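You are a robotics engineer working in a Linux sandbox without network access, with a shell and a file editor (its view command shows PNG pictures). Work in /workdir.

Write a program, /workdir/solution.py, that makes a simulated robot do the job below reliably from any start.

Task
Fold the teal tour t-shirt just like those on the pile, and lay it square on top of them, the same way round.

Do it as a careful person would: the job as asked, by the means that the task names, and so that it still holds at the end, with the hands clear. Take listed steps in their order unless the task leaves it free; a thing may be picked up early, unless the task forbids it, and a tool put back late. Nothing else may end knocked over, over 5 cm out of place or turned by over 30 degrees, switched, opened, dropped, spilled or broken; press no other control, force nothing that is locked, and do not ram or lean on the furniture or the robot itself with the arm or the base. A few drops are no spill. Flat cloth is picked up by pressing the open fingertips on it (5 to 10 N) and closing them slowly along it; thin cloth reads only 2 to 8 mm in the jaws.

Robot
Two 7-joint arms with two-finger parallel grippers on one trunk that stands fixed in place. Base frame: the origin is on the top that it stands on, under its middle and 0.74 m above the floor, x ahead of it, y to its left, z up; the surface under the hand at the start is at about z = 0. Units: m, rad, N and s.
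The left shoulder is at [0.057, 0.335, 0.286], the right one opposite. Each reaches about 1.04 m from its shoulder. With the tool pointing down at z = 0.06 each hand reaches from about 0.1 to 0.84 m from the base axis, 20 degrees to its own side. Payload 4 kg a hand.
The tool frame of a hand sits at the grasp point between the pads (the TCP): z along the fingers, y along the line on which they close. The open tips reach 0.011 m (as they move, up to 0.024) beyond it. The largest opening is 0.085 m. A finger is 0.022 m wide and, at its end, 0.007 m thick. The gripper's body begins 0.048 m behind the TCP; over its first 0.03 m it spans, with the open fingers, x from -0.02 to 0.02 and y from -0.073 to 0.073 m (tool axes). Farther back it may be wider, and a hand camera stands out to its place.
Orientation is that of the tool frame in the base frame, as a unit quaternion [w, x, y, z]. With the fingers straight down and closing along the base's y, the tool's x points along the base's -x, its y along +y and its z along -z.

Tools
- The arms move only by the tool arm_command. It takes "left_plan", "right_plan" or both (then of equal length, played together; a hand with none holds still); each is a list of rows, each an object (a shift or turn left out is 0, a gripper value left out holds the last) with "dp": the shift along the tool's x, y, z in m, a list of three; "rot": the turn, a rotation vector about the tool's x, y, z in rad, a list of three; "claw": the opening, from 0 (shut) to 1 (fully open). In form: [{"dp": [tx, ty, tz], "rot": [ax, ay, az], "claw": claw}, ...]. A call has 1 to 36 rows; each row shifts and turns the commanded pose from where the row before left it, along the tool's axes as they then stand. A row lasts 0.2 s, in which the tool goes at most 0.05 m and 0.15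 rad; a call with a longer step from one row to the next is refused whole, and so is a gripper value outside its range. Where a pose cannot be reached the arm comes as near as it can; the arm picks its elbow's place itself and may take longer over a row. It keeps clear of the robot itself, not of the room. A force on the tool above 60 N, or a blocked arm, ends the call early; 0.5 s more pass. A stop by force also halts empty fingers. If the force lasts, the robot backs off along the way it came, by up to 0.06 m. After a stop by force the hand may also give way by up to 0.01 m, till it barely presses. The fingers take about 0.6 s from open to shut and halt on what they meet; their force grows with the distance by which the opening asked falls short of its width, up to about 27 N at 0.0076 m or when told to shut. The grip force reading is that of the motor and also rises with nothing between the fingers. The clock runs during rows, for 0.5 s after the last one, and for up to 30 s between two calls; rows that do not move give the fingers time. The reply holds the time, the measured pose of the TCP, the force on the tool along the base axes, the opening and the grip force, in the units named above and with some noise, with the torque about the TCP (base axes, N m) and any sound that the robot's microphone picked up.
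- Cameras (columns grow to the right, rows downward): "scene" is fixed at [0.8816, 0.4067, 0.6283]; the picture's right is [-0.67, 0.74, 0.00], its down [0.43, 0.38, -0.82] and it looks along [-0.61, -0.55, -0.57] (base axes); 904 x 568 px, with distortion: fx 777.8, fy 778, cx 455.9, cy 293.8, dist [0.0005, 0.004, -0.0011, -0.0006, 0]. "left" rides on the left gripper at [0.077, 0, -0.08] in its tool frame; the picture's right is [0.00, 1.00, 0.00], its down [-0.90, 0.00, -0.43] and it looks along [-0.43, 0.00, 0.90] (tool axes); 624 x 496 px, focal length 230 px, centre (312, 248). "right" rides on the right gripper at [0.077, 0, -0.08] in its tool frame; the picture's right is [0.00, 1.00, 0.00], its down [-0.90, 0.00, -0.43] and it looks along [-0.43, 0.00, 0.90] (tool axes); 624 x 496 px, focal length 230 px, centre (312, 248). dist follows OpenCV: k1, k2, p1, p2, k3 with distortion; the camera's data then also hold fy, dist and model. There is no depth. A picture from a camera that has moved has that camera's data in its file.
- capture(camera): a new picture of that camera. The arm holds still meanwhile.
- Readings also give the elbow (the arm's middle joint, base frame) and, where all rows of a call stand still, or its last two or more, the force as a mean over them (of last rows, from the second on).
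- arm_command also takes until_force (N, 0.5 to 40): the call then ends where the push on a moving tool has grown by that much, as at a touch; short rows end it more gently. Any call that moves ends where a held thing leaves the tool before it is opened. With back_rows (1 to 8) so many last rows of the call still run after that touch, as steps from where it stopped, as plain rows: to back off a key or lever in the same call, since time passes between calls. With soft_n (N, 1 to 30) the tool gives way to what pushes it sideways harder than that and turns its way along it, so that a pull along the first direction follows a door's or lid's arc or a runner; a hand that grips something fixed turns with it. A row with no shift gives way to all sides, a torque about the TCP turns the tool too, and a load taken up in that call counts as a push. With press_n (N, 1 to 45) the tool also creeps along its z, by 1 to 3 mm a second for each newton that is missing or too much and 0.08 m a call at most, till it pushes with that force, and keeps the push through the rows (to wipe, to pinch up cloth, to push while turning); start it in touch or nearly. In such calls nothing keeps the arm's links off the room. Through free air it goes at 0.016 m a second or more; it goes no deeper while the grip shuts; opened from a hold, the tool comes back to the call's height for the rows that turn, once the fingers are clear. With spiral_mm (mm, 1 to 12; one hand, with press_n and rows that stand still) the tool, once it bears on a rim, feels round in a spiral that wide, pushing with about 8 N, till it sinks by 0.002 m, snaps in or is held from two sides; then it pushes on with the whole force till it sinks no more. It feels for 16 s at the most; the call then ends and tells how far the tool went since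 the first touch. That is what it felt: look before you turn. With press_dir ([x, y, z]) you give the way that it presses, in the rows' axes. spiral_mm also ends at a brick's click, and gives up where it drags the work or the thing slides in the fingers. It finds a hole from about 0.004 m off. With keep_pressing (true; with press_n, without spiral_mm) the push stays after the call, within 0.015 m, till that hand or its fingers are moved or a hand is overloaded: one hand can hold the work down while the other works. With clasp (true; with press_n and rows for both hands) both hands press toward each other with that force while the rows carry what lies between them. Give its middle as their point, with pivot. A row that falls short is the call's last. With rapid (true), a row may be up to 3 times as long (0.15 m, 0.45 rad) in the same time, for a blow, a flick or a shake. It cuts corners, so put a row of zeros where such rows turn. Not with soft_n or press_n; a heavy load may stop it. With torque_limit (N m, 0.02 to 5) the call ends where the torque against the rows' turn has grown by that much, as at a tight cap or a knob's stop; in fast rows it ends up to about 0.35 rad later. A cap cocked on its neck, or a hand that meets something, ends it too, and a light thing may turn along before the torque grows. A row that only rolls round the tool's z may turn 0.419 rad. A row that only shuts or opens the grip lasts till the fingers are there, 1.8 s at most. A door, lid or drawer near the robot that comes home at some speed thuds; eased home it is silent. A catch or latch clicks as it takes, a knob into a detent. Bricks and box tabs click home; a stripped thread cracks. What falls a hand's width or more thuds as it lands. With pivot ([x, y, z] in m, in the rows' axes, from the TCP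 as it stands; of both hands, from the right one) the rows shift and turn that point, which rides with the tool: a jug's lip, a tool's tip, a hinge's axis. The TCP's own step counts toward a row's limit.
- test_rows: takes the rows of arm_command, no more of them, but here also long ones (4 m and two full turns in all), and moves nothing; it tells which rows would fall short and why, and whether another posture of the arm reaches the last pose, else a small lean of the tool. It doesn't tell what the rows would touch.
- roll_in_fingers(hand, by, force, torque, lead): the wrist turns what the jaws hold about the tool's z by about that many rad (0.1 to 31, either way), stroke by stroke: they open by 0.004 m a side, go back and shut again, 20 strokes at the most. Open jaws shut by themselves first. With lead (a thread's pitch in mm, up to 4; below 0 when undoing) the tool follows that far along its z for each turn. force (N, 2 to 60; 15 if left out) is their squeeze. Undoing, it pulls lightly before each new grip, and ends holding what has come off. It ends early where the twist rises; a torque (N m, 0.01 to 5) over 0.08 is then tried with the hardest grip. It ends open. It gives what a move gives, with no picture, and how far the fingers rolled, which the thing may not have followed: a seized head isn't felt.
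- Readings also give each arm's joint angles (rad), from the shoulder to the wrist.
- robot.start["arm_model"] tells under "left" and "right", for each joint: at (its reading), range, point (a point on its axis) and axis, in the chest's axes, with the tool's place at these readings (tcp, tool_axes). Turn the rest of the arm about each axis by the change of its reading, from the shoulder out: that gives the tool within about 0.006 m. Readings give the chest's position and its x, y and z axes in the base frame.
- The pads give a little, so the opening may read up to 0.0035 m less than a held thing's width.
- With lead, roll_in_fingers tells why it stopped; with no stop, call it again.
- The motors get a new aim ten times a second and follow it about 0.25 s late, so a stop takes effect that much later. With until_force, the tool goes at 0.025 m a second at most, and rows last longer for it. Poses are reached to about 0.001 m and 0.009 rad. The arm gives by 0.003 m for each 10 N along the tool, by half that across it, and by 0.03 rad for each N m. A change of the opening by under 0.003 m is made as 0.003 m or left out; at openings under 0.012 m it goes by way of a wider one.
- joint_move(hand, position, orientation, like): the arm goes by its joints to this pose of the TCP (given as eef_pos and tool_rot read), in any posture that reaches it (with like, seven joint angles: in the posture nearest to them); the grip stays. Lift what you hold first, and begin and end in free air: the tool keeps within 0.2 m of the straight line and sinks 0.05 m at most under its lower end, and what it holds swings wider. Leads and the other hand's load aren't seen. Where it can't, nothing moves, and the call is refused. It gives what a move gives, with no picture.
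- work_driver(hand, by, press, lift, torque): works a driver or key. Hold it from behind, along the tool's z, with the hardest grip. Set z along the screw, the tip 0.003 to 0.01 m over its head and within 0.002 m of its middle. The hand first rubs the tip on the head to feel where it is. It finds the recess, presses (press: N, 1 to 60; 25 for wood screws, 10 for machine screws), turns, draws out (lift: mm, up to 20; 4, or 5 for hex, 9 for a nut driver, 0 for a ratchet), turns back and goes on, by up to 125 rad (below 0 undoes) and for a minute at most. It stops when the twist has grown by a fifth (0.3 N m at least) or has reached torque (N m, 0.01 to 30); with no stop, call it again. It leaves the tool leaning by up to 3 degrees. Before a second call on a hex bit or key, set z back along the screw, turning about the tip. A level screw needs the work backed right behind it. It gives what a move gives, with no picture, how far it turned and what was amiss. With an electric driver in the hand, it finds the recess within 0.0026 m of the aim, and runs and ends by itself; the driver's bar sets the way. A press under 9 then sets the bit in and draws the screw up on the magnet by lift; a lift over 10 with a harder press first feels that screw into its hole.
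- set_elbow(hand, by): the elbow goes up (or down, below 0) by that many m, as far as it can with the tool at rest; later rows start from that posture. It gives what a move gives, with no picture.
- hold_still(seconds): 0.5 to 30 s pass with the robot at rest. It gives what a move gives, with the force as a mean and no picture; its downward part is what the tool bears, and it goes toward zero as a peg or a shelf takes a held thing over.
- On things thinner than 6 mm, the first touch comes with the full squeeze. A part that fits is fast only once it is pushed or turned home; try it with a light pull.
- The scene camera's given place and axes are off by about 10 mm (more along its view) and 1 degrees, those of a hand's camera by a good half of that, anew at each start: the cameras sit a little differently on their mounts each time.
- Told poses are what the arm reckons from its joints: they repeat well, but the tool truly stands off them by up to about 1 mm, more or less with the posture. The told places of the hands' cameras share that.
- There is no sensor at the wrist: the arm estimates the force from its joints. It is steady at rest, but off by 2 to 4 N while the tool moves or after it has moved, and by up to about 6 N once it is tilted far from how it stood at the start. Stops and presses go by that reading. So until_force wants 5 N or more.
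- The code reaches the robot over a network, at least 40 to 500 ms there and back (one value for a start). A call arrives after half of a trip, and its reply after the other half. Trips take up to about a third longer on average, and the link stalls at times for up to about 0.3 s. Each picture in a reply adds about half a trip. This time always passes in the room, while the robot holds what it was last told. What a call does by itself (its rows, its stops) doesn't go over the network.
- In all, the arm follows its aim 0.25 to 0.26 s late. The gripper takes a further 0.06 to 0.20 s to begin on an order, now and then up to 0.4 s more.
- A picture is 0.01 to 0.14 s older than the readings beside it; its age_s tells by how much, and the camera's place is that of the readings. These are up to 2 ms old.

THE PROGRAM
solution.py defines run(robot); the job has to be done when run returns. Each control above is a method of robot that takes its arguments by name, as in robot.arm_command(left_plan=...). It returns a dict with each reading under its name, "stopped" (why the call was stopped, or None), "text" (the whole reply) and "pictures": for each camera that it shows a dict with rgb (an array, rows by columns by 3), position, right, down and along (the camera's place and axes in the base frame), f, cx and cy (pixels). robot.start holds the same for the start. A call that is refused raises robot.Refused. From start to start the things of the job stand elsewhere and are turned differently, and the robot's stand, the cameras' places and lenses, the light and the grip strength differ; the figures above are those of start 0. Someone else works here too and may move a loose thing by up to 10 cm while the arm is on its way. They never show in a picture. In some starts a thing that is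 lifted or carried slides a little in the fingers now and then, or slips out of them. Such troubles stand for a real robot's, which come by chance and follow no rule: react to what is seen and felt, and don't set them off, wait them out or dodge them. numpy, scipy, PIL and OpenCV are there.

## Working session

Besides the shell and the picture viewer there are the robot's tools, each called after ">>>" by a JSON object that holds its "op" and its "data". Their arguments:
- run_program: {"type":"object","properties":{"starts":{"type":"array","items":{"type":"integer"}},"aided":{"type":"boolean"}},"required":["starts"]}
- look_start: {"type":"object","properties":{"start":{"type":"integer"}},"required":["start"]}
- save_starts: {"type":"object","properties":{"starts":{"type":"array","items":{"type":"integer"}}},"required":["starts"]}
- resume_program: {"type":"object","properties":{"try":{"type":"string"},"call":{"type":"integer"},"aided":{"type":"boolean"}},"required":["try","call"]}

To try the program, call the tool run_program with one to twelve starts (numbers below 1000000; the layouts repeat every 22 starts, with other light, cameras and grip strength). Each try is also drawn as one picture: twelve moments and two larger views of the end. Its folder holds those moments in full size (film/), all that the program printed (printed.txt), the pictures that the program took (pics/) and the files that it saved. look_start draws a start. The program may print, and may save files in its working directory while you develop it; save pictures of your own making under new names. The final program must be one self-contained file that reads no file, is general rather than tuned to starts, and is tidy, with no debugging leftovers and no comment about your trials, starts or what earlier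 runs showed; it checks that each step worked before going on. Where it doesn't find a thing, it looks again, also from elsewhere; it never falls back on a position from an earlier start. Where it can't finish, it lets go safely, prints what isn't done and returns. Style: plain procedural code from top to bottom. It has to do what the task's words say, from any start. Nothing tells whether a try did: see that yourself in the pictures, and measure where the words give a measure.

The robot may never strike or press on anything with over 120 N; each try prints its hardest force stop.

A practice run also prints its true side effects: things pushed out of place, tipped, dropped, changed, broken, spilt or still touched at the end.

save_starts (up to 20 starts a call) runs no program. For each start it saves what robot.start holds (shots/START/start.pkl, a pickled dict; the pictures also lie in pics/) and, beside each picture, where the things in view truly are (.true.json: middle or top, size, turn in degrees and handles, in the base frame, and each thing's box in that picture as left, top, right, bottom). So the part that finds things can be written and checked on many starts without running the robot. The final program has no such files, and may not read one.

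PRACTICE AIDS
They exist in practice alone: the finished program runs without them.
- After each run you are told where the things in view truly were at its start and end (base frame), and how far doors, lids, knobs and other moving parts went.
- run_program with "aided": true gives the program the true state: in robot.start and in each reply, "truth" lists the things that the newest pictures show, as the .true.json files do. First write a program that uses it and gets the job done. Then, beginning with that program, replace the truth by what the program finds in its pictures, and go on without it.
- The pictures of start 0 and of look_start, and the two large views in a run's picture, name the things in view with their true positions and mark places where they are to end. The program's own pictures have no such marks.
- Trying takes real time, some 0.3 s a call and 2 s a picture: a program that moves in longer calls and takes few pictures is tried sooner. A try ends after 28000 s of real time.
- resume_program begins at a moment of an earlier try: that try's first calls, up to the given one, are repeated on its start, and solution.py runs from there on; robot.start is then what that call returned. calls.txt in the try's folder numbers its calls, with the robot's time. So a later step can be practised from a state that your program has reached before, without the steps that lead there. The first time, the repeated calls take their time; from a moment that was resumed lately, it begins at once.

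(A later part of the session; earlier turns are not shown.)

```bash
cd /workdir; for k in 21 43 65 87; do echo == $k; grep -v -E "^(time|left_|right_|chest)" runs/012_start$k/log.txt | sed 's/F\[[^]]*\]//g; s/g0\.[0-9]*//g' | cut -c1-260 | awk '!/^     L/' | head -70; done
```

```text
== 21
start wall 0 t 0.0  | l [0.457, -0.054, 0.359]   | r [0.467, -0.576, 0.261]  
     Q [0.79, 0.62, 0.07, 0.75, -0.04, 1.78, 2.4] [-0.22, 0.44, 0.51, 1.41, -0.21, 1.35, -2.41]
variant 0
jump wall 4 t 9.2  | l [0.36, 0.15, 0.5]   | r [0.467, -0.576, 0.261]  
     Q [0.62, 0.02, 0.09, 1.15, -0.0, 1.82, -0.54] [-0.22, 0.44, 0.51, 1.41, -0.21, 1.35, -2.41]
jump wall 9 t 16.4  | l [0.36, 0.15, 0.5]   | r [0.36, -0.25, 0.5]  
     Q [0.62, 0.02, 0.09, 1.15, -0.0, 1.82, -0.54] [0.17, -0.06, -0.07, 1.23, -0.01, 1.83, -0.25]
jump wall 11 t 19.5  | l [0.4, 0.15, 0.2]   | r [0.36, -0.25, 0.5]  
     Q [0.48, 0.27, -0.0, 1.82, -0.0, 1.05, -0.48] [0.17, -0.06, -0.07, 1.23, -0.01, 1.83, -0.25]
jump wall 13 t 22.7  | l [0.4, 0.15, 0.2]   | r [0.399, -0.15, 0.199]  
     Q [0.48, 0.27, -0.0, 1.82, 0.0, 1.05, -0.48] [0.48, 0.27, -0.01, 1.83, 0.0, 1.04, -0.48]
close 0.24 0.0 0.0/1 wall 14 t 24.1  | l [0.4, 0.12, 0.2]   | r [0.4, -0.12, 0.201]  
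     Q [0.53, 0.3, -0.02, 1.78, 0.0, 1.06, -0.55] [0.53, 0.3, -0.03, 1.78, 0.01, 1.06, -0.56]
close 0.20 0.0 0.0/1 wall 15 t 24.9  | l [0.4, 0.099, 0.2]   | r [0.4, -0.1, 0.2]  
     Q [0.57, 0.33, -0.03, 1.74, 0.01, 1.07, -0.6] [0.56, 0.33, -0.04, 1.74, 0.01, 1.07, -0.6]
close 0.16 0.0 0.0/1 wall 17 t 26.2  | l [0.4, 0.081, 0.2]   | r [0.4, -0.08, 0.2]  
     Q [0.61, 0.35, -0.03, 1.71, 0.02, 1.08, -0.65] [0.6, 0.35, -0.04, 1.71, 0.02, 1.08, -0.65]
go/2 wall 18 t 27.3  | l [0.4, 0.151, 0.2]   | r [0.4, -0.151, 0.2]  
     Q [0.47, 0.27, -0.01, 1.82, -0.0, 1.05, -0.48] [0.48, 0.27, -0.01, 1.83, 0.01, 1.04, -0.5]
jump wall 20 t 32.7  | l [0.4, 0.15, 0.2]   | r [0.4, -0.15, 0.2]  
     Q [0.48, 0.27, 0.0, 1.83, 0.0, 1.04, 1.09] [0.48, 0.27, -0.01, 1.83, 0.01, 1.04, -0.5]
jump wall 24 t 38.1  | l [0.4, 0.15, 0.2]   | r [0.4, -0.15, 0.2]  
     Q [0.48, 0.27, 0.0, 1.83, 0.0, 1.04, 1.09] [0.48, 0.27, -0.0, 1.82, 0.0, 1.04, 1.08]
close 0.24 -1.6 1.6/1 wall 25 t 38.9  | l [0.4, 0.12, 0.2]   | r [0.399, -0.12, 0.199]  
     Q [0.54, 0.3, -0.02, 1.78, 0.01, 1.06, 1.01] [0.53, 0.3, -0.03, 1.78, 0.0, 1.06, 1.02]
close 0.20 -1.6 1.6/1 wall 26 t 39.8  | l [0.401, 0.101, 0.2]   | r [0.4, -0.1, 0.202]  
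     Q [0.57, 0.33, -0.03, 1.74, 0.01, 1.07, 0.97] [0.56, 0.33, -0.04, 1.74, 0.01, 1.08, 0.97]
close 0.16 -1.6 1.6/1 wall 28 t 40.9  | l [0.402, 0.09, 0.199]   | r [0.403, -0.089, 0.199]  
     Q [0.54, 0.33, -0.04, 1.75, -0.04, 1.04, 1.0] [0.54, 0.32, -0.05, 1.76, -0.03, 1.03, 0.99]
     ERR 0.010 time: 40.9
left
go/2 wall 29 t 42.1  | l [0.398, 0.14, 0.205]   | r [0.398, -0.141, 0.204]  
     Q [0.53, 0.29, -0.02, 1.78, 0.05, 1.09, 1.0] [0.52, 0.29, -0.02, 1.78, 0.05, 1.09, 1.0]
     ERR 0.011 time: 42.1
l
jump wall 33 t 51.8  | l [0.4, 0.15, 0.2]   | r [0.398, -0.141, 0.203]  
     Q [0.5, 0.27, 0.02, 1.82, -0.0, 1.05, -2.05] [0.53, 0.3, -0.02, 1.78, 0.06, 1.1, 1.0]
jump wall 40 t 61.5  | l [0.4, 0.15, 0.2]   | r [0.4, -0.15, 0.2]  
     Q [0.5, 0.27, 0.02, 1.82, -0.0, 1.05, -2.05] [0.51, 0.27, 0.03, 1.82, -0.01, 1.05, -2.04]
close 0.24 1.6 -1.6/1 wall 42 t 62.4  | l [0.4, 0.12, 0.2]   | r [0.4, -0.12, 0.2]  
     Q [0.56, 0.3, 0.0, 1.78, 0.0, 1.06, -2.12] [0.56, 0.3, 0.02, 1.78, -0.0, 1.06, -2.12]
close 0.20 1.6 -1.6/1 wall 42 t 63.2  | l [0.4, 0.1, 0.2]   | r [0.4, -0.1, 0.2]  
     Q [0.59, 0.33, -0.0, 1.74, 0.0, 1.07, -2.16] [0.6, 0.32, 0.01, 1.75, -0.0, 1.06, -2.16]
close 0.16 1.6 -1.6/1 wall 44 t 64.4  | l [0.4, 0.08, 0.2]   | r [0.4, -0.08, 0.201]  
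     Q [0.62, 0.35, -0.01, 1.72, 0.0, 1.08, -2.2] [0.63, 0.35, 0.0, 1.71, -0.0, 1.09, -2.2]
go/2 wall 45 t 65.6  | l [0.401, 0.151, 0.2]   | r [0.4, -0.15, 0.2]  
     Q [0.5, 0.27, 0.02, 1.83, -0.01, 1.04, -2.04] [0.51, 0.27, 0.04, 1.83, -0.01, 1.04, -2.04]
jump wall 45 t 66.5  | l [0.401, 0.15, 0.2]   | r [0.4, -0.15, 0.2]  
     Q [0.5, 0.27, 0.02, 1.82, -0.01, 1.05, -2.04] [0.51, 0.27, 0.04, 1.83, -0.01, 1.04, -2.04]
jump wall 50 t 76.3  | l [0.401, 0.15, 0.2]   | r [0.4, -0.15, 0.2]  
     Q [0.5, 0.27, 0.02, 1.82, -0.01, 1.04, -2.04] [0.46, 0.27, -0.02, 1.83, 0.01, 1.04, 1.08]
close 0.24 1.6 1.6/1 wall 52 t 77.2  | l [0.399, 0.119, 0.2]   | r [0.4, -0.12, 0.201]  
     Q [0.56, 0.3, 0.01, 1.78, -0.0, 1.06, -2.12] [0.55, 0.3, 0.0, 1.78, 0.0, 1.06, 1.02]
close 0.20 1.6 1.6/1 wall 52 t 78.1  | l [0.4, 0.1, 0.2]   | r [0.4, -0.1, 0.2]  
     Q [0.59, 0.33, 0.0, 1.74, 0.0, 1.07, -2.16] [0.58, 0.33, -0.01, 1.74, 0.0, 1.08, 0.98]
close 0.16 1.6 1.6/1 wall 54 t 79.2  | l [0.399, 0.08, 0.2]   | r [0.4, -0.08, 0.2]  
     Q [0.63, 0.35, -0.0, 1.71, -0.0, 1.08, -2.2] [0.61, 0.35, -0.02, 1.71, 0.01, 1.08, 0.93]
go/2 wall 55 t 80.5  | l [0.401, 0.15, 0.2]   | r [0.4, -0.15, 0.201]  
     Q [0.5, 0.27, 0.03, 1.83, -0.02, 1.04, -2.03] [0.48, 0.27, -0.0, 1.83, -0.01, 1.04, 1.1]
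== 43
start wall 0 t 0.0  | l [0.538, -0.078, 0.279]   | r [0.39, -0.586, 0.286]  
     Q [0.72, 0.86, 0.07, 0.55, -0.05, 1.74, 2.46] [-0.44, 0.27, 0.3, 1.54, -0.08, 1.35, -2.4]
variant 1
jump wall 5 t 9.4  | l [0.36, 0.15, 0.5]   | r [0.391, -0.586, 0.286]  
     Q [0.62, 0.03, 0.09, 1.14, 0.0, 1.83, -0.54] [-0.44, 0.27, 0.3, 1.54, -0.08, 1.34, -2.4]
jump wall 9 t 16.7  | l [0.36, 0.15, 0.5]   | r [0.359, -0.251, 0.5]  
     Q [0.62, 0.03, 0.09, 1.14, 0.0, 1.83, -0.54] [0.24, -0.07, -0.01, 1.23, -0.0, 1.83, -0.25]
jump wall 11 t 19.3  | l [0.553, 0.047, 0.2]   | r [0.359, -0.251, 0.5]  
     Q [0.52, 0.68, 0.01, 1.14, -0.01, 1.32, -0.81] [0.24, -0.07, -0.01, 1.23, -0.0, 1.83, -0.25]
jump wall 13 t 22.7  | l [0.553, 0.047, 0.2]   | r [0.247, -0.047, 0.2]  
     Q [0.52, 0.68, 0.01, 1.14, -0.01, 1.32, -0.81] [0.95, 0.17, -0.05, 1.96, 0.02, 1.01, -0.7]
line 0.25 0.3/1 wall 15 t 24.2  | l [0.519, 0.038, 0.2]   | r [0.281, -0.037, 0.2]  
     Q [0.57, 0.62, 0.01, 1.26, -0.0, 1.26, -0.86] [0.94, 0.23, 0.03, 1.88, -0.01, 1.03, -0.6]
line 0.21 0.3/1 wall 15 t 25.1  | l [0.5, 0.03, 0.2]   | r [0.299, -0.031, 0.2]  
     Q [0.6, 0.59, 0.01, 1.31, 0.0, 1.24, -0.9] [0.92, 0.27, 0.04, 1.83, -0.02, 1.04, -0.57]
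up/4 wall 17 t 27.9  | l [0.523, 0.039, 0.648]   | r [0.28, -0.036, 0.65]  
     Q [0.56, 0.25, 0.01, 0.58, -0.02, 1.63, -0.86] [0.9, -0.02, -0.04, 0.75, 0.01, 1.89, -0.63]
go/1 wall 20 t 31.5  | l [0.522, 0.039, 0.684]   | r [0.279, -0.036, 0.682]  
     Q [0.55, 0.46, 0.02, 0.02, -0.04, 1.97, -0.86] [0.9, 0.08, -0.04, 0.49, 0.02, 2.05, -0.63]
     ERR 0.068 time: 31.5
jump wall 21 t 35.2  | l [0.36, 0.15, 0.5]   | r [0.279, -0.036, 0.682]  
     Q [0.52, 0.02, -0.02, 1.14, 0.0, 1.82, -0.54] [0.9, 0.08, -0.04, 0.49, 0.01, 2.05, -0.63]
jump wall 24 t 38.0  | l [0.36, 0.15, 0.5]   | r [0.359, -0.25, 0.5]  
     Q [0.52, 0.02, -0.02, 1.14, 0.0, 1.82, -0.54] [0.29, -0.07, 0.04, 1.23, -0.0, 1.83, -0.25]
jump wall 26 t 41.0  | l [0.56, -0.0, 0.2]   | r [0.36, -0.25, 0.5]  
     Q [0.57, 0.76, -0.02, 1.0, 0.02, 1.38, -0.59] [0.29, -0.07, 0.03, 1.23, -0.0, 1.83, -0.25]
jump wall 28 t 44.3  | l [0.56, 0.0, 0.2]   | r [0.24, 0.001, 0.2]  
     Q [0.57, 0.76, -0.02, 1.0, 0.02, 1.38, -0.59] [1.03, 0.25, -0.05, 1.85, 0.02, 1.03, -1.09]
line 0.25 0.0/1 wall 29 t 45.3  | l [0.525, -0.0, 0.2]   | r [0.276, -0.001, 0.2]  
     Q [0.6, 0.68, -0.03, 1.14, 0.01, 1.32, -0.63] [1.0, 0.29, 0.02, 1.79, -0.01, 1.06, -0.98]
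line 0.21 0.0/1 wall 30 t 46.4  | l [0.504, 0.0, 0.201]   | r [0.295, -0.0, 0.199]  
     Q [0.62, 0.65, -0.03, 1.21, 0.02, 1.29, -0.64] [0.97, 0.32, 0.03, 1.76, -0.01, 1.07, -0.94]
up/4 wall 32 t 48.6  | l [0.524, 0.0, 0.65]   | r [0.274, -0.0, 0.651]  
     Q [0.6, 0.27, -0.03, 0.58, 0.02, 1.56, -0.62] [0.96, 0.04, -0.04, 0.7, 0.0, 1.88, -0.99]
go/1 wall 33 t 51.6  | l [0.524, 0.001, 0.687]   | r [0.274, -0.001, 0.68]  
     Q [0.62, 0.47, 0.02, 0.04, -0.01, 1.9, -0.62] [0.97, 0.14, -0.04, 0.42, 0.01, 2.06, -0.99]
     ERR 0.071 time: 51.6
jump wall 37 t 55.4  | l [0.36, 0.15, 0.5]   | r [0.274, -0.001, 0.68]  
     Q [0.53, 0.03, -0.0, 1.14, -0.0, 1.82, -0.53] [0.97, 0.14, -0.04, 0.42, 0.01, 2.06, -0.99]
jump wall 40 t 58.5  | l [0.36, 0.15, 0.5]   | r [0.36, -0.25, 0.5]  
     Q [0.53, 0.03, -0.0, 1.14, -0.0, 1.83, -0.53] [0.27, -0.07, 0.01, 1.23, 0.0, 1.83, -0.26]
jump wall 42 t 61.5  | l [0.553, -0.048, 0.2]   | r [0.36, -0.25, 0.5]  
     Q [0.65, 0.83, -0.01, 0.87, 0.01, 1.45, -0.36] [0.27, -0.07, 0.01, 1.23, 0.0, 1.82, -0.26]
REFUSED right [0.24714616 0.04728323 0.2       ] -0.3 it found no way there; nothing moved
line 0.25 -0.3/10 wall 45 t 65.4  | l [0.52, -0.036, 0.2]   | r [0.28, 0.037, 0.2]  
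     Q [0.66, 0.73, -0.02, 1.05, 0.01, 1.36, -0.38] [0.76, 0.39, -0.37, 1.68, 0.15, 1.1, -1.18]
line 0.21 -0.3/1 wall 47 t 67.4  | l [0.501, -0.031, 0.199]   | r [0.298, 0.031, 0.2]  
     Q [0.64, 0.68, -0.08, 1.15, 0.05, 1.31, -0.42] [0.73, 0.4, -0.36, 1.66, 0.16, 1.1, -1.13]
up/4 wall 48 t 70.2  | l [0.519, -0.037, 0.651]   | r [0.28, 0.037, 0.65]  
     Q [0.62, 0.29, -0.1, 0.58, 0.05, 1.52, -0.39] [0.74, 0.13, -0.42, 0.61, 0.12, 1.87, -1.08]
go/1 wall 50 t 73.0  | l [0.52, -0.036, 0.687]   | r [0.281, 0.037, 0.676]  
     Q [0.67, 0.49, -0.05, 0.04, 0.05, 1.84, -0.38] [0.88, 0.24, -0.41, 0.32, 0.24, 2.06, -1.08]
     ERR 0.073 time: 73.0
lef
jump wall 53 t 76.7  | l [0.36, 0.15, 0.5]   | r [0.281, 0.037, 0.676]  
     Q [0.51, 0.02, -0.03, 1.14, 0.0, 1.82, -0.54] [0.88, 0.24, -0.41, 0.32, 0.24, 2.06, -1.08]
jump wall 55 t 80.2  | l [0.36, 0.15, 0.5]   | r [0.361, -0.25, 0.5]  
     Q [0.51, 0.02, -0.03, 1.14, 0.0, 1.82, -0.54] [0.28, -0.07, 0.02, 1.23, -0.0, 1.82, -0.26]
== 65
start wall 0 t 0.0  | l [0.544, -0.005, 0.267]   | r [0.37, -0.506, 0.322]  
     Q [0.51, 0.72, -0.22, 0.87, 0.15, 1.56, 2.46] [-0.04, 0.11, 0.55, 1.63, -0.06, 1.42, -2.55]
variant 2
jump wall 4 t 9.5  | l [0.36, 0.151, 0.5]   | r [0.37, -0.506, 0.322]  
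     Q [0.56, 0.02, 0.02, 1.14, 0.0, 1.82, -0.54] [-0.04, 0.11, 0.55, 1.63, -0.06, 1.42, -2.55]
jump wall 9 t 17.0  | l [0.36, 0.15, 0.5]   | r [0.36, -0.25, 0.5]  
     Q [0.56, 0.02, 0.02, 1.14, 0.0, 1.82, -0.54] [0.34, -0.07, 0.07, 1.23, 0.0, 1.83, -0.26]
jump wall 12 t 20.7  | l [0.36, 0.15, 0.5]   | r [0.4, -0.6, 0.4]  
     Q [0.56, 0.02, 0.02, 1.14, 0.0, 1.82, -0.54] [-0.66, 0.3, 0.03, 1.13, -0.01, 1.71, 0.68]
jump wall 14 t 23.8  | l [0.35, -0.0, 0.2]   | r [0.4, -0.6, 0.4]  
     Q [0.82, 0.39, -0.04, 1.65, 0.02, 1.1, -0.07] [-0.66, 0.29, 0.03, 1.13, -0.01, 1.71, 0.68]
post/4 wall 15 t 25.4  | l [0.25, -0.1, 0.201]   | r [0.4, -0.6, 0.4]  
     Q [1.04, 0.46, -0.17, 1.54, 0.08, 1.15, -0.08] [-0.66, 0.29, 0.03, 1.13, -0.01, 1.71, 0.68]
post/2 wall 16 t 26.8  | l [0.2, -0.15, 0.2]   | r [0.4, -0.6, 0.4]  
     Q [1.17, 0.53, -0.18, 1.43, 0.1, 1.19, -0.08] [-0.66, 0.29, 0.03, 1.13, -0.01, 1.71, 0.68]
post/2 wall 17 t 27.9  | l [0.17, -0.2, 0.2]   | r [0.4, -0.6, 0.4]  
     Q [1.26, 0.63, -0.2, 1.26, 0.13, 1.27, -0.09] [-0.66, 0.29, 0.03, 1.13, -0.01, 1.71, 0.68]
post/4 wall 18 t 29.6  | l [0.151, -0.049, 0.199]   | r [0.4, -0.6, 0.4]  
     Q [1.14, 0.29, -0.24, 1.82, 0.08, 1.03, -0.07] [-0.66, 0.3, 0.03, 1.13, -0.01, 1.71, 0.68]
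post/4 wall 19 t 31.1  | l [0.12, 0.08, 0.1]   | r [0.4, -0.6, 0.4]  
     Q [1.11, 0.22, -0.25, 2.35, 0.09, 0.58, -0.1] [-0.66, 0.3, 0.03, 1.13, -0.01, 1.71, 0.68]
post/6 wall 20 t 33.2  | l [0.199, 0.251, 0.051]   | r [0.4, -0.6, 0.4]  
     Q [0.58, 0.41, 0.09, 2.45, -0.05, 0.58, 0.06] [-0.66, 0.29, 0.03, 1.13, -0.01, 1.71, 0.68]
post/3 wall 21 t 34.6  | l [0.18, 0.3, 0.051]   | r [0.4, -0.6, 0.4]  
     Q [0.37, 0.47, 0.17, 2.45, -0.1, 0.66, 0.13] [-0.66, 0.29, 0.03, 1.13, -0.01, 1.71, 0.68]
post/13 wall 24 t 38.1  | l [0.199, 0.3, 0.599]   | r [0.4, -0.6, 0.4]  
     Q [0.41, -0.58, -0.02, 1.26, 0.11, 1.91, -0.15] [-0.66, 0.29, 0.03, 1.13, -0.01, 1.71, 0.68]
== 87
start wall 0 t 0.0  | l [0.535, -0.092, 0.262]   | r [0.406, -0.439, 0.304]  
     Q [0.65, 0.9, -0.28, 0.55, 0.22, 1.71, 2.34] [0.8, 0.39, 1.55, 1.68, -0.39, 1.46, -2.35]
variant 3
jump wall 5 t 9.1  | l [0.36, 0.15, 0.5]   | r [0.406, -0.439, 0.304]  
     Q [0.6, 0.03, 0.06, 1.14, 0.0, 1.83, -0.54] [0.8, 0.39, 1.55, 1.68, -0.39, 1.46, -2.35]
jump wall 9 t 15.9  | l [0.36, 0.15, 0.5]   | r [0.36, -0.25, 0.5]  
     Q [0.6, 0.03, 0.06, 1.14, 0.0, 1.83, -0.54] [0.31, -0.07, 0.05, 1.24, 0.0, 1.82, -0.26]
jump wall 12 t 20.8  | l [0.3, 0.6, 0.4]   | r [0.36, -0.25, 0.5]  
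     Q [-0.79, 0.12, 0.07, 1.36, -0.01, 1.67, 0.86] [0.31, -0.07, 0.05, 1.23, 0.0, 1.83, -0.26]
jump wall 15 t 27.0  | l [0.3, 0.6, 0.4]   | r [0.35, -0.049, 0.15]  
     Q [-0.79, 0.12, 0.07, 1.36, -0.01, 1.67, 0.86] [0.76, 0.38, -0.01, 1.86, 0.01, 0.9, 1.63]
jump wall 19 t 31.9  | l [0.3, 0.6, 0.4]   | r [0.35, -0.051, 0.15]  
     Q [-0.79, 0.12, 0.07, 1.36, -0.01, 1.67, 0.86] [0.62, 0.39, -0.19, 1.85, 0.09, 0.91, 3.03]
jump wall 23 t 39.4  | l [0.3, 0.6, 0.4]   | r [0.35, -0.05, 0.151]  
     Q [-0.79, 0.12, 0.07, 1.36, -0.01, 1.67, 0.86] [0.77, 0.38, 0.0, 1.85, 0.0, 0.92, 0.74]
go/14 wall 27 t 46.8  | l [0.3, 0.6, 0.4]   | r [0.299, -0.301, 0.299]  
     Q [-0.79, 0.12, 0.07, 1.36, -0.01, 1.67, 0.86] [1.08, -0.26, 0.74, 1.97, 0.18, 1.37, 0.6]
elbow wall 29 t 48.3  | l [0.3, 0.6, 0.4]   | r [0.299, -0.3, 0.299]  
     Q [-0.79, 0.12, 0.07, 1.36, -0.01, 1.67, 0.86] [0.75, -0.2, 0.51, 1.96, 0.1, 1.35, 0.73]
jump wall 31 t 52.6  | l [0.3, 0.6, 0.4]   | r [0.45, -0.599, 0.4]  
     Q [-0.79, 0.12, 0.07, 1.36, -0.01, 1.67, 0.86] [-0.59, 0.41, 0.03, 0.97, -0.01, 1.77, 0.62]
jump wall 35 t 58.0  | l [0.4, -0.2, 0.3]   | r [0.45, -0.599, 0.4]  
     Q [0.99, 0.81, -0.03, 0.58, 0.02, 1.7, -0.01] [-0.59, 0.4, 0.03, 0.97, -0.01, 1.77, 0.62]
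go/3 wall 37 t 59.6  | l [0.4, -0.2, 0.3]   | r [0.548, -0.85, 0.199]  
     Q [0.99, 0.81, -0.03, 0.58, 0.02, 1.7, -0.01] [-0.77, 0.97, 0.2, 0.59, -0.18, 1.44, 0.08]
far/3 wall 38 t 61.5  | l [0.4, -0.5, 0.3]   | r [0.549, -0.85, 0.2]  
     Q [1.18, 0.96, -0.02, 0.58, 0.03, 0.81, -0.19] [-0.77, 0.97, 0.2, 0.59, -0.18, 1.44, 0.08]
go/1 wall 40 t 63.1  | l [0.4, -0.5, 0.3]   | r [0.549, -0.85, 0.2]  
     Q [1.18, 0.96, -0.02, 0.58, 0.03, 0.81, -0.19] [-0.77, 0.97, 0.2, 0.58, -0.18, 1.44, 0.08]
far/2 wall 42 t 64.8 stopped in row 2 (left hand): the arm was blocked; the commanded pose  | l [0.357, -0.569, 0.064]   | r [0.55, -0.85, 0.2]  
     Q [1.25, 1.32, -0.01, 0.56, 0.02, 0.46, -0.26] [-0.77, 0.97, 0.2, 0.59, -0.18, 1.44, 0.08]
     ERR 0.057 time: 64.8
left
go/1 wall 43 t 65.6  | l [0.356, -0.567, 0.054]   | r [0.549, -0.85, 0.2]  
     Q [1.25, 1.32, -0.01, 0.58, 0.02, 0.44, -0.26] [-0.77, 0.97, 0.2, 0.59, -0.18, 1.44, 0.08]
far/1 wall 44 t 66.8  | l [0.36, -0.629, 0.118]   | r [0.549, -0.85, 0.2]  
     Q [1.26, 1.35, -0.01, 0.59, 0.01, 0.07, -0.27] [-0.77, 0.97, 0.2, 0.59, -0.18, 1.44, 0.08]
go/1 wall 44 t 67.7  | l [0.36, -0.629, 0.12]   | r [0.551, -0.85, 0.2]  
     Q [1.26, 1.35, -0.01, 0.59, 0.01, 0.07, -0.27] [-0.76, 0.97, 0.2, 0.58, -0.18, 1.44, 0.08]
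far/1 wall 45 t 69.4  | l [0.361, -0.671, 0.122]   | r [0.551, -0.85, 0.2]  
     Q [1.28, 1.56, -0.01, 0.34, 0.02, -0.13, -0.29] [-0.76, 0.97, 0.2, 0.58, -0.18, 1.44, 0.08]
```

```bash
cd /workdir; ls; ls dev; cat dev/lib3.py
```

```text
dev
pics
runs
shots
solution.py
start0
cal.pkl
cal.py
col.py
colr.py
e1.py
e2.py
e3.py
e4.py
e5.py
e6.py
fit.py
fit2.py
kin.py
lib0.py
lib1.py
lib2.py
lib3.py
mock5.py
mockrun.py
ortho.py
sheet.py
tab.py
tab2.py
tops.py
v1.py
vis3.py
world.pkl
import time, pickle, itertools
import numpy as np, cv2
from scipy import ndimage as ndi
from scipy.optimize import least_squares
from scipy.spatial.transform import Rotation as Rot
HANDS=("left","right")
SH={'left':np.array([0.06,0.33]),'right':np.array([0.06,-0.33])}
SIDE={'left':1,'right':-1}
OTHER={'left':'right','right':'left'}
TIP=0.024
S={}
def log(*a):
    with open('log.txt','a') as f: print(*a,file=f)
def rv(v): return Rot.from_rotvec(v).as_matrix()
def unit(v): v=np.array(v,float); return v/max(np.linalg.norm(v),1e-9)
def perp(v): return np.array([-v[1],v[0]])
def ang(v): return np.arctan2(v[1],v[0])
def vec(a): return np.array([np.cos(a),np.sin(a)])
def wrap(a,p=2*np.pi): return (a+p/2)%p-p/2
def azim(h,p): return ang(np.array(p[:2])-SH[h])
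def aim(h,p,yaw,pitch=None):
    a=azim(h,p); r=np.linalg.norm(np.array(p[:2])-SH[h])
    if pitch is None:
        t=np.linspace(-0.6,1.7,231); wr=r-0.334*np.sin(t); wz=p[2]+0.334*np.cos(t)-0.286; d=np.hypot(wr,wz)
        e=np.arccos(np.clip((0.3143**2+d*d-0.4208**2)/(2*0.3143*d),-1,1))
        q6=np.arctan2(wz,wr)-e+np.pi/2-t
        c=0.02*abs(t)+np.maximum(d-0.705,0)+np.maximum(0.27-d,0)+np.maximum(0.14-wr,0)*0.5+0.2*np.maximum(q6-1.9,0)
        pitch=t[c.argmin()]
    return rv(pitch*np.array([np.sin(a),-np.cos(a),0]))@rv([0,0,yaw])@np.diag([1.0,-1.0,-1.0])
def pose(h):
    r=S['r']; q=r[h+'_tool_rot']; R=Rot.from_quat([q[1],q[2],q[3],q[0]]).as_matrix()
    return np.array(r[h+'_eef_pos'],float)+TIP*R[:,2],R
def tip(h): return pose(h)[0]
def gap(h): return S['r'][h+'_finger_gap']
def begin(robot):
    S.update(robot=robot,r=robot.start,t0=time.time(),T=None,yaw={'left':0,'right':0},cal={h:np.zeros(6) for h in HANDS},k=0); note(robot.start,'start')
def note(r,tag=''):
    t=[x for x in r.get('truth',[]) if 'teal' in x['name']]
    if t: S['T']=t[0]
    if 'left_eef_pos' in r:
        S['r']=r
        log(tag,'wall %.0f'%(time.time()-S['t0']),'t',r.get('time'),(r.get('stopped') or '')[:70],*['| %s %s F%s g%.4f'%(h[0],np.round(tip(h),3).tolist(),np.round(r[h+'_contact_force']).astype(int).tolist(),r[h+'_finger_gap']) for h in HANDS])
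        log('     Q',*[np.round(r[h+'_joint angles'],2).tolist() for h in HANDS])
        if t: log('     T',t[0]['own_corners'],t[0]['neck'],t[0]['lies_open'],t[0]['top_z'])
    return r
def path(*legs,tag='go',rapid=True,**kw):
    """leg: dict(left=(tip,yaw or R,opening,pitch), right=..., n=rows, v=m per row, ease=bool)"""
    hs=[h for h in HANDS if any(h in l for l in legs)]
    cur={h:pose(h) for h in hs}; plans={h:[] for h in hs}; f=3 if rapid else 1
    for l in legs:
        g={}
        for h in hs:
            v=tuple(l.get(h,()))+(None,)*4
            p=cur[h][0] if v[0] is None else np.array(v[0],float)
            if v[1] is not None and np.ndim(v[1])==0: S['yaw'][h]=v[1]
            R=v[1] if np.ndim(v[1])==2 else cur[h][1] if v[0] is None and v[1] is None else aim(h,p,S['yaw'][h],v[3])
            g[h]=(p,R,v[2])
        w={h:Rot.from_matrix(cur[h][1].T@g[h][1]).as_rotvec() for h in hs}
        k=max([l.get('n',1)]+[int(np.ceil(max(np.linalg.norm(g[h][0]-cur[h][0])/l.get('v',0.045*f),np.linalg.norm(w[h])/(0.145*f)))) for h in hs])
        for h in hs:
            p,R=cur[h]
            for i in range(1,k+1):
                q,Q=cur[h][0]+(g[h][0]-cur[h][0])*i/k,cur[h][1]@rv(w[h]*i/k)
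                row={'dp':[float(v) for v in R.T@(q-p-TIP*(Q-R)[:,2])],'rot':[float(v) for v in Rot.from_matrix(R.T@Q).as_rotvec()]}
                if g[h][2] is not None: row['claw']=float(g[h][2]/0.085)
                plans[h].append(row); p,R=q,Q
            cur[h]=(p,R)
    for i in range(0,len(plans[hs[0]]),36):
        r=note(S['robot'].arm_command(**{h+'_plan':plans[h][i:i+36] for h in hs},**({'rapid':True} if rapid else {}),**kw),tag+'/%d'%len(plans[hs[0]][i:i+36]))
        if r['stopped']: break
    err=max(np.linalg.norm(tip(h)-cur[h][0]) for h in hs)
    if err>0.008 and 'until_force' not in kw and 'press_n' not in kw: log('     ERR %.3f'%err,r['text'][:200])
    return r
def snap(c):
    r=S['robot'].capture(camera=c); note(r); return r['pictures'][c]
def cam(p,m):
    C=np.stack([p['right'],p['down'],p['along']],1); return p['position']+C@m[:3],C@rv(m[3:])
def features(p):
    g=cv2.createCLAHE(3,(6,6)).apply(cv2.cvtColor(p['rgb'],cv2.COLOR_RGB2GRAY))
    m=np.full(g.shape,255,np.uint8); m[int(p['cy'])+40:]=0
    k,d=cv2.SIFT_create(1500,contrastThreshold=0.02,enable_precise_upscale=True).detectAndCompute(g,m)
    uv=np.array([q.pt for q in k]); return np.c_[(uv-[p['cx']-0.5,p['cy']-0.5])/p['f'],np.ones(len(uv))],d
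def calibrate(views):
    F=[features(p) for h,p in views]; pairs=[]
    for i,j in itertools.combinations(range(len(views)),2):
        if np.linalg.norm(np.subtract(views[i][1]['position'],views[j][1]['position']))<0.05: continue
        m=[(a.queryIdx,a.trainIdx) for a,b in cv2.BFMatcher().knnMatch(F[i][1],F[j][1],2) if a.distance<0.75*b.distance]
        if len(m)>3: m=np.array(m); pairs.append([i,j,F[i][0][m[:,0]],F[j][0][m[:,1]]])
    def errs(x):
        c=[cam(p,x[:6] if h=='left' else x[6:]) for h,p in views]; out=[]
        for i,j,a,b in pairs:
            t=c[j][0]-c[i][0]; A=a@c[i][1].T; B=b@c[j][1].T; na=np.cross(t,A); nb=np.cross(B,t)
            out.append(230*(na*B).sum(1)/np.sqrt(((na@c[j][1])[:,:2]**2).sum(1)+((nb@c[i][1])[:,:2]**2).sum(1)))
        return out
    x=np.zeros(12); sig=np.tile([0.005]*3+[0.01]*3,2)
    for gate,sc in((14,3),(4,1),(1.5,0.4)):
        for q,e in zip(pairs,errs(x)): k=abs(e)<gate; q[2],q[3]=q[2][k],q[3][k]
        x=least_squares(lambda x:np.concatenate(errs(x)+[0.5*x/sig]),x,x_scale=sig,loss='cauchy',f_scale=sc).x
    return {'left':x[:6],'right':x[6:]}
RES=0.0025
GX,GY=np.meshgrid(np.arange(-0.1,1.1,RES),np.arange(-1.0,0.75,RES),indexing='ij')
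G0=np.array([-0.1,-1.0]); G=np.stack([GX,GY],-1)
def ortho(h,p,z=0.005):
    o,C=cam(p,S['cal'][h]); d=(np.stack([GX,GY,GX*0+z],-1)-o)@C; w=np.maximum(d[...,2],1e-3)
    u,v=[np.clip(p[c]-0.5+p['f']*d[...,i]/w,-9,2000).astype(np.float32) for i,c in enumerate(('cx','cy'))]
    return cv2.remap(p['rgb'],u,v,cv2.INTER_LINEAR)
def colours(im):
    f=cv2.GaussianBlur(im,(0,0),0.7).astype(float)+1
    ref=np.median(f[S['free']&(f[...,0]>1.25*f[...,2])&(f[...,0]>70)],0); r,g,b=np.moveaxis(np.log(f/ref),-1,0)
    teal=(r-g<-0.42)&(r-b<-0.7)&(g>-1.9); teal=ndi.binary_opening(teal); teal|=ndi.binary_dilation(teal,iterations=2)&(r-b<-0.4)&(r-g<-0.22)
    gold=(g-b>0.2)&(r-b>0.2)&(g>-0.15)
    return teal,gold,(abs(r-b)<0.4)&(abs(r-g)<0.2)&(g>-1.1)&~gold
def cloth(ims):
    c=[colours(im) for im in ims]; teal,gold,wood=[np.any([k[i] for k in c],0) for i in range(3)]
    m=ndi.binary_opening((teal|gold)&~wood&S['free']); lab,n=ndi.label(m)
    m=lab==1+np.bincount(lab[teal],minlength=n+1)[1:].argmax()
    m=ndi.binary_fill_holes(m|ndi.binary_closing(m,iterations=3)); ink=m&ndi.binary_erosion(m,iterations=2)&(np.mean([k[0] for k in c],0)<0.01)&(gold|wood)
    return m,ink
def draw(im,name,marks=()):
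    v=im.copy(); px=lambda P:(int((P[1]-G0[1])/RES+0.5),int((P[0]-G0[0])/RES+0.5))
    for P in S['T']['own_corners']+[S['T']['neck']]: cv2.circle(v,px(P),2,(255,0,0),-1)
    for P in marks: cv2.circle(v,px(P),3,(255,255,255),1)
    S['k']+=1; cv2.imwrite('top%02d_%s.png'%(S['k'],name),v[60:380,170:590][::-1,::-1,::-1])
def look(name,hs=HANDS,at=None):
    at=at or {h:[0.36,-0.05+SIDE[h]*0.2,0.5] for h in HANDS}
    path({h:(tip(h)+[0,0,0.1],S['yaw'][h]/2,0.085) for h in hs},{h:(at[h],0,0.085,0.15) for h in hs},tag='look')
    pics={h:snap(h) for h in hs}; ims=[ortho(h,pics[h]) for h in hs]; S['mask'],S['ink']=cloth(ims); S['im']=ims[-1]; S['pts']=G[S['mask']]
    pickle.dump(dict(pics=pics,cal=S['cal'],T=S['T'],tips={h:tip(h) for h in HANDS}),open('look%02d_%s.pkl'%(S['k']+1,name),'wb'))
def survey():
    views=[(h,S['r']['pictures'][h]) for h in HANDS]; turn={h:-SIDE[h]*np.sign(S['r'][h+'_joint angles'][6]) for h in HANDS}
    for leg in ({h:([0.42,-0.05+SIDE[h]*0.2,0.4],turn[h]*np.pi/2,0.085,0) for h in HANDS},{h:([0.5,-0.1+SIDE[h]*0.16,0.3],-turn[h]*1.0,0.085,0.2) for h in HANDS},{h:([0.3,SIDE[h]*0.22,0.6],0,0.085,0.45) for h in HANDS},{h:([0.42,-0.05+SIDE[h]*0.2,0.52],0,0.085,0.2) for h in HANDS}):
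        path(*[{h:(None,0) for h in HANDS}]*(len(views)==4),leg,tag='survey'); views+=[(h,snap(h)) for h in HANDS]
    S['cal']=calibrate(views); log('cal',S['cal']); return views
NECK_U=np.linspace(-0.07,0.07,15); NECK=np.c_[NECK_U,0.021*(1-(abs(NECK_U)/0.077)**2.6)]
RUN=np.arange(0.008,0.14,0.012)
def find_collar(mask,near=None):
    sd=(ndi.distance_transform_edt(~mask)-ndi.distance_transform_edt(mask)); sd=ndi.gaussian_filter(sd-0.5*np.sign(sd),0.8)*RES
    at=lambda P: ndi.map_coordinates(sd,np.moveaxis((P-G0)/RES,-1,0),order=1,mode='nearest')
    c=max(cv2.findContours(mask.astype(np.uint8),cv2.RETR_EXTERNAL,cv2.CHAIN_APPROX_NONE)[0],key=len)[:,0,::-1]*RES+G0
    def misfit(x):
        x=np.atleast_2d(x); d=np.stack([np.cos(x[:,2]),np.sin(x[:,2])],-1)[:,None]; l=np.stack([-d[...,1],d[...,0]],-1); o=x[:,None,:2]
        parts=[o+NECK[:,:1]*x[:,5,None,None]*l+NECK[:,1:]*d]
        for s,a in ((1,x[:,3]),(-1,x[:,4])):
            a=a[:,None,None]; parts.append(o+s*(0.077*x[:,5,None,None]+RUN[:,None]*np.cos(a))*l+RUN[:,None]*np.sin(a)*d)
        e=at(np.concatenate(parts,1)); inside=at(o+np.array([-0.05,0,0.05])[:,None]*l+0.07*d)
        return np.c_[e*np.r_[np.full(15,1.5),np.tile(np.linspace(1,0.5,len(RUN)),2)],np.maximum(inside+0.03,0),0.02*(x[:,3:5]-0.47),0.08*(x[:,5]-1)]
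    i=np.arange(len(c)); X=[]
    for k in range(46,74,4):
        a,b=c,c[(i+k)%len(c)]; ok=abs(np.linalg.norm(a-b,axis=1)-0.155)<0.012; t=np.arctan2(*(b-a).T[::-1])
        for s in (1,-1): X.append(np.c_[(a+b)/2,t+s*np.pi/2,np.tile([0.47,0.47,1],(len(c),1))][ok])
    X=np.vstack(X); s=(np.minimum(abs(misfit(X)),0.012)**2).sum(1); out=[]
    if near is not None: s+=np.maximum(np.linalg.norm(X[:,:2]-near,axis=1)-0.05,0)
    for _ in range(1 if near is not None else 4):
        x=X[s.argmin()]; s[np.linalg.norm(X[:,:2]-x[:2],axis=1)<0.03]=9
        r=least_squares(lambda x:misfit(x)[0],x,loss='soft_l1',f_scale=0.004,x_scale=[.01,.01,.1,.1,.1,.1],max_nfev=25); out.append((np.sqrt(np.mean(r.fun**2)),r.x))
    return min(out,key=lambda t:t[0])
def find_print(im,mask):
    inner=ndi.binary_erosion(mask,iterations=3); red=im[...,0].astype(float); base=np.median(red[inner])
    w=np.clip((red-base*1.5)/(np.percentile(red[inner],99.3)-base*1.5+1e-6),0,1)*inner*(im[...,0]>0.9*im[...,2])
    disc=np.hypot(*np.mgrid[-12:13,-12:13])<=11; s=cv2.filter2D(w,-1,disc/disc.sum())
    if s.max()<0.6: return None
    c=G[np.unravel_index(s.argmax(),s.shape)]
    for _ in range(3): k=(np.linalg.norm(G-c,axis=-1)<0.034)&(w>0.5); c=G[k].mean(0)
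    r=np.linalg.norm(G-c,axis=-1); k=(r>0.04)&(r<0.135)&(w>0.1)
    if w[k].sum()<40: return None
    P=G[k]-c; a=ang(w[k]@P); A=a+np.radians(np.arange(-10,10.1,0.5))
    sharp=[(ndi.gaussian_filter1d(np.histogram(P@vec(t),140,(0,0.14),weights=w[k])[0],2)**2).sum() for t in A]
    a=(a+A[np.argmax(sharp)])/2
    return c-0.172*vec(a),vec(a)
def ext(g): return 0.024-(0.057-np.sqrt(0.057**2-(g/2-0.0063)**2))
def pinch(spots,w=0.04,z0=0.0,turn={},least=0.002):
    """spots: hand -> (xy, closing direction)"""
    R={}; P={}; close=len(spots)==2 and np.linalg.norm(spots['left'][0]-spots['right'][0])<0.3
    for h,(p,c) in spots.items():
        a0=azim(h,p); p=np.array([p[0],p[1],z0]); a=a0+wrap(ang(c)+np.pi/2-a0+turn.get(h,0)/2,np.pi)-turn.get(h,0)/2
        away=unit(p[:2]-spots[OTHER[h]][0]) if close else None
        if close and vec(a)@away<-0.5: a=a0+wrap(a+np.pi-a0)
        Q=aim(h,p,a)
        if close and abs(vec(a)@away)>0.7: Q=rv(0.15*np.r_[perp(away),0])@Q
        S['yaw'][h]=a; R[h]=Q; P[h]=p+[0,0,abs(Q[2,1])*w/2+abs(Q[2,0])*0.008]
    at=lambda h,g,dz: P[h]+R[h][:,2]*(TIP-ext(g))+[0,0,dz]
    hs=list(spots)
    for attempt in range(3):
        legs=[{h:(at(h,w,0.13),R[h],w) for h in hs}] if not attempt else []
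        path(*legs,{h:(at(h,w,0.03),R[h],w) for h in hs},{**{h:(at(h,w,0.012),R[h]) for h in hs},'n':1+2*attempt},tag='over')
        n=4 if attempt else 7
        path({**{h:(at(h,w,-0.001*attempt),R[h]) for h in hs},'n':2},*[{h:(at(h,w*(1-i/n),0.001*i/n-0.001*attempt),R[h]@rv([0,0,0 if attempt else 0.015*(-1)**i]),w*(1-i/n)) for h in hs} for i in range(1,n+1)],{'n':1},rapid=False,tag='pinch')
        hs=[h for h in hs if gap(h)<least]
        if not hs: return True
        w=0.05
    return False
def let_go(hs,w=0.04,back=None):
    b=np.r_[back if back is not None else [0,0],0]
    path({h:(tip(h)+[0,0,0.002],pose(h)[1],w) for h in hs},{**{h:(tip(h)+[0,0,0.006],pose(h)[1]) for h in hs},'n':2},{**{h:(tip(h)+[0,0,0.05]+b,pose(h)[1]) for h in hs},'n':2},tag='open')
def smooth(n): u=np.arange(1,n+1)/n; return u-np.sin(2*np.pi*u)/(2*np.pi)
def dip(h,anchor,d,L,run=0.36):
    p=tip(h); a=np.r_[anchor,L+0.06]; d=np.r_[d,0]; y0=S['yaw'][h]; top=np.r_[p[:2],0.4]
    path({h:(top,),'v':0.08},*[{h:(top+(a-top)*[u,u,min(1,1.8*u)],y0+(azim(h,a)-y0)*u)} for u in smooth(13)],tag='raise')
    path({h:(a+0.03*d-[0,0,0.05],),'v':0.04},{h:(a+0.12*d-[0,0,0.12],),'v':0.05},{h:(a+run*d-[0,0,run+0.02],),'v':0.06},tag='dip')
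def line(c,a,w,z,dy,y0):
    return {h:(np.r_[c+SIDE[h]*w/2*vec(a),z],y0[h]+dy[h]) for h in HANDS}
def hands():
    A,B=tip('left'),tip('right'); return (A+B)[:2]/2,ang(A-B),np.linalg.norm((A-B)[:2]),(A+B)[2]/2
def hoist(n,z,peel,w1=None):
    c,a,w,z0=hands(); y0=dict(S['yaw']); zero={h:0 for h in HANDS}; w1=w1 or w
    path(*[line(c+n*peel*u,a,w+(w1-w)*min(1,2*u),z0+(z-z0)*u,zero,y0) for u in smooth(max(6,int(z/0.055)))],tag='hoist')
def stretch(most,force=6):
    c,a,w,z=hands()
    path({**{h:(tip(h)+np.r_[SIDE[h]*vec(a)*most/2,0],pose(h)[1]) for h in HANDS},'v':0.02},rapid=False,until_force=force,tag='stretch')
    log('     WIDTH %.3f'%hands()[2]); return hands()[2]-0.008
def lay(end,a1,n,C,W=None,lead=0.0,w1=None,z1=0.012,twist=None,drag=0.02,shots=False):
    c,a,w,z=hands(); y0=dict(S['yaw']); da=wrap(a1-a); w1=w1 or w; dy={h:da+(twist or {}).get(h,0) for h in HANDS}
    s0=C+drag if W is None else 2*W+0.012-C
    pts=[(s0+0.01,C+0.01),(s0-0.05,C-0.04),(0.01,z1+0.012),(0,z1)] if W is None else [(s0-lead-0.01,C+lead+0.01),(W+0.015,C-(W+0.015-s0)),(0.01,z1+0.012),(0,z1)]
    c1=end+n*pts[0][0]; zt=pts[0][1]+0.03
    path(*[line(c+(c1-c)*u,a+da*u,w+(w1-w)*u,z+(zt-z)*u,{h:dy[h]*u for h in HANDS},y0) for u in smooth(14)],tag='carry')
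    if shots: [snap(k) for k in('left','right','scene')]
    path(*[{**line(end+n*s,a+da,w1,zz,dy,y0),'v':0.042} for s,zz in pts],tag='lay')
    let_go(HANDS,back=-0.02*n)
def posture(h,p,R,yaw):
    w=np.array(p)-0.334*R[:,2]-np.r_[SH[h],0.286]; a=ang(w); r=np.hypot(*w[:2]); d=np.clip(np.hypot(r,w[2]),0.25,0.73)
    q2=np.arctan2(r,w[2])-np.arccos((0.4208**2+d*d-0.3143**2)/(2*0.4208*d)); q4=np.pi-np.arccos((0.4208**2+0.3143**2-d*d)/(2*0.4208*0.3143))
    return [float(v) for v in(-SIDE[h]*a,q2,0,q4,0,np.pi-q2-q4-np.arctan2(R[:2,2]@vec(a),-R[2,2]),-SIDE[h]*wrap(yaw-a))]
def jump(h,p,yaw,pitch=None,R=None):
    R=aim(h,p,yaw,pitch) if R is None else R; q=Rot.from_matrix(R).as_quat(); like=posture(h,p,R,yaw)
    try: note(S['robot'].joint_move(hand=h,position=[float(v) for v in p-TIP*R[:,2]],orientation=[float(q[3]),*map(float,q[:3])],like=like),'jump'); log('     L',np.round(like,2).tolist())
    except S['robot'].Refused as e: log('REFUSED',h,p,yaw,str(e)[:300]); return False
    S['yaw'][h]=yaw; return True
```

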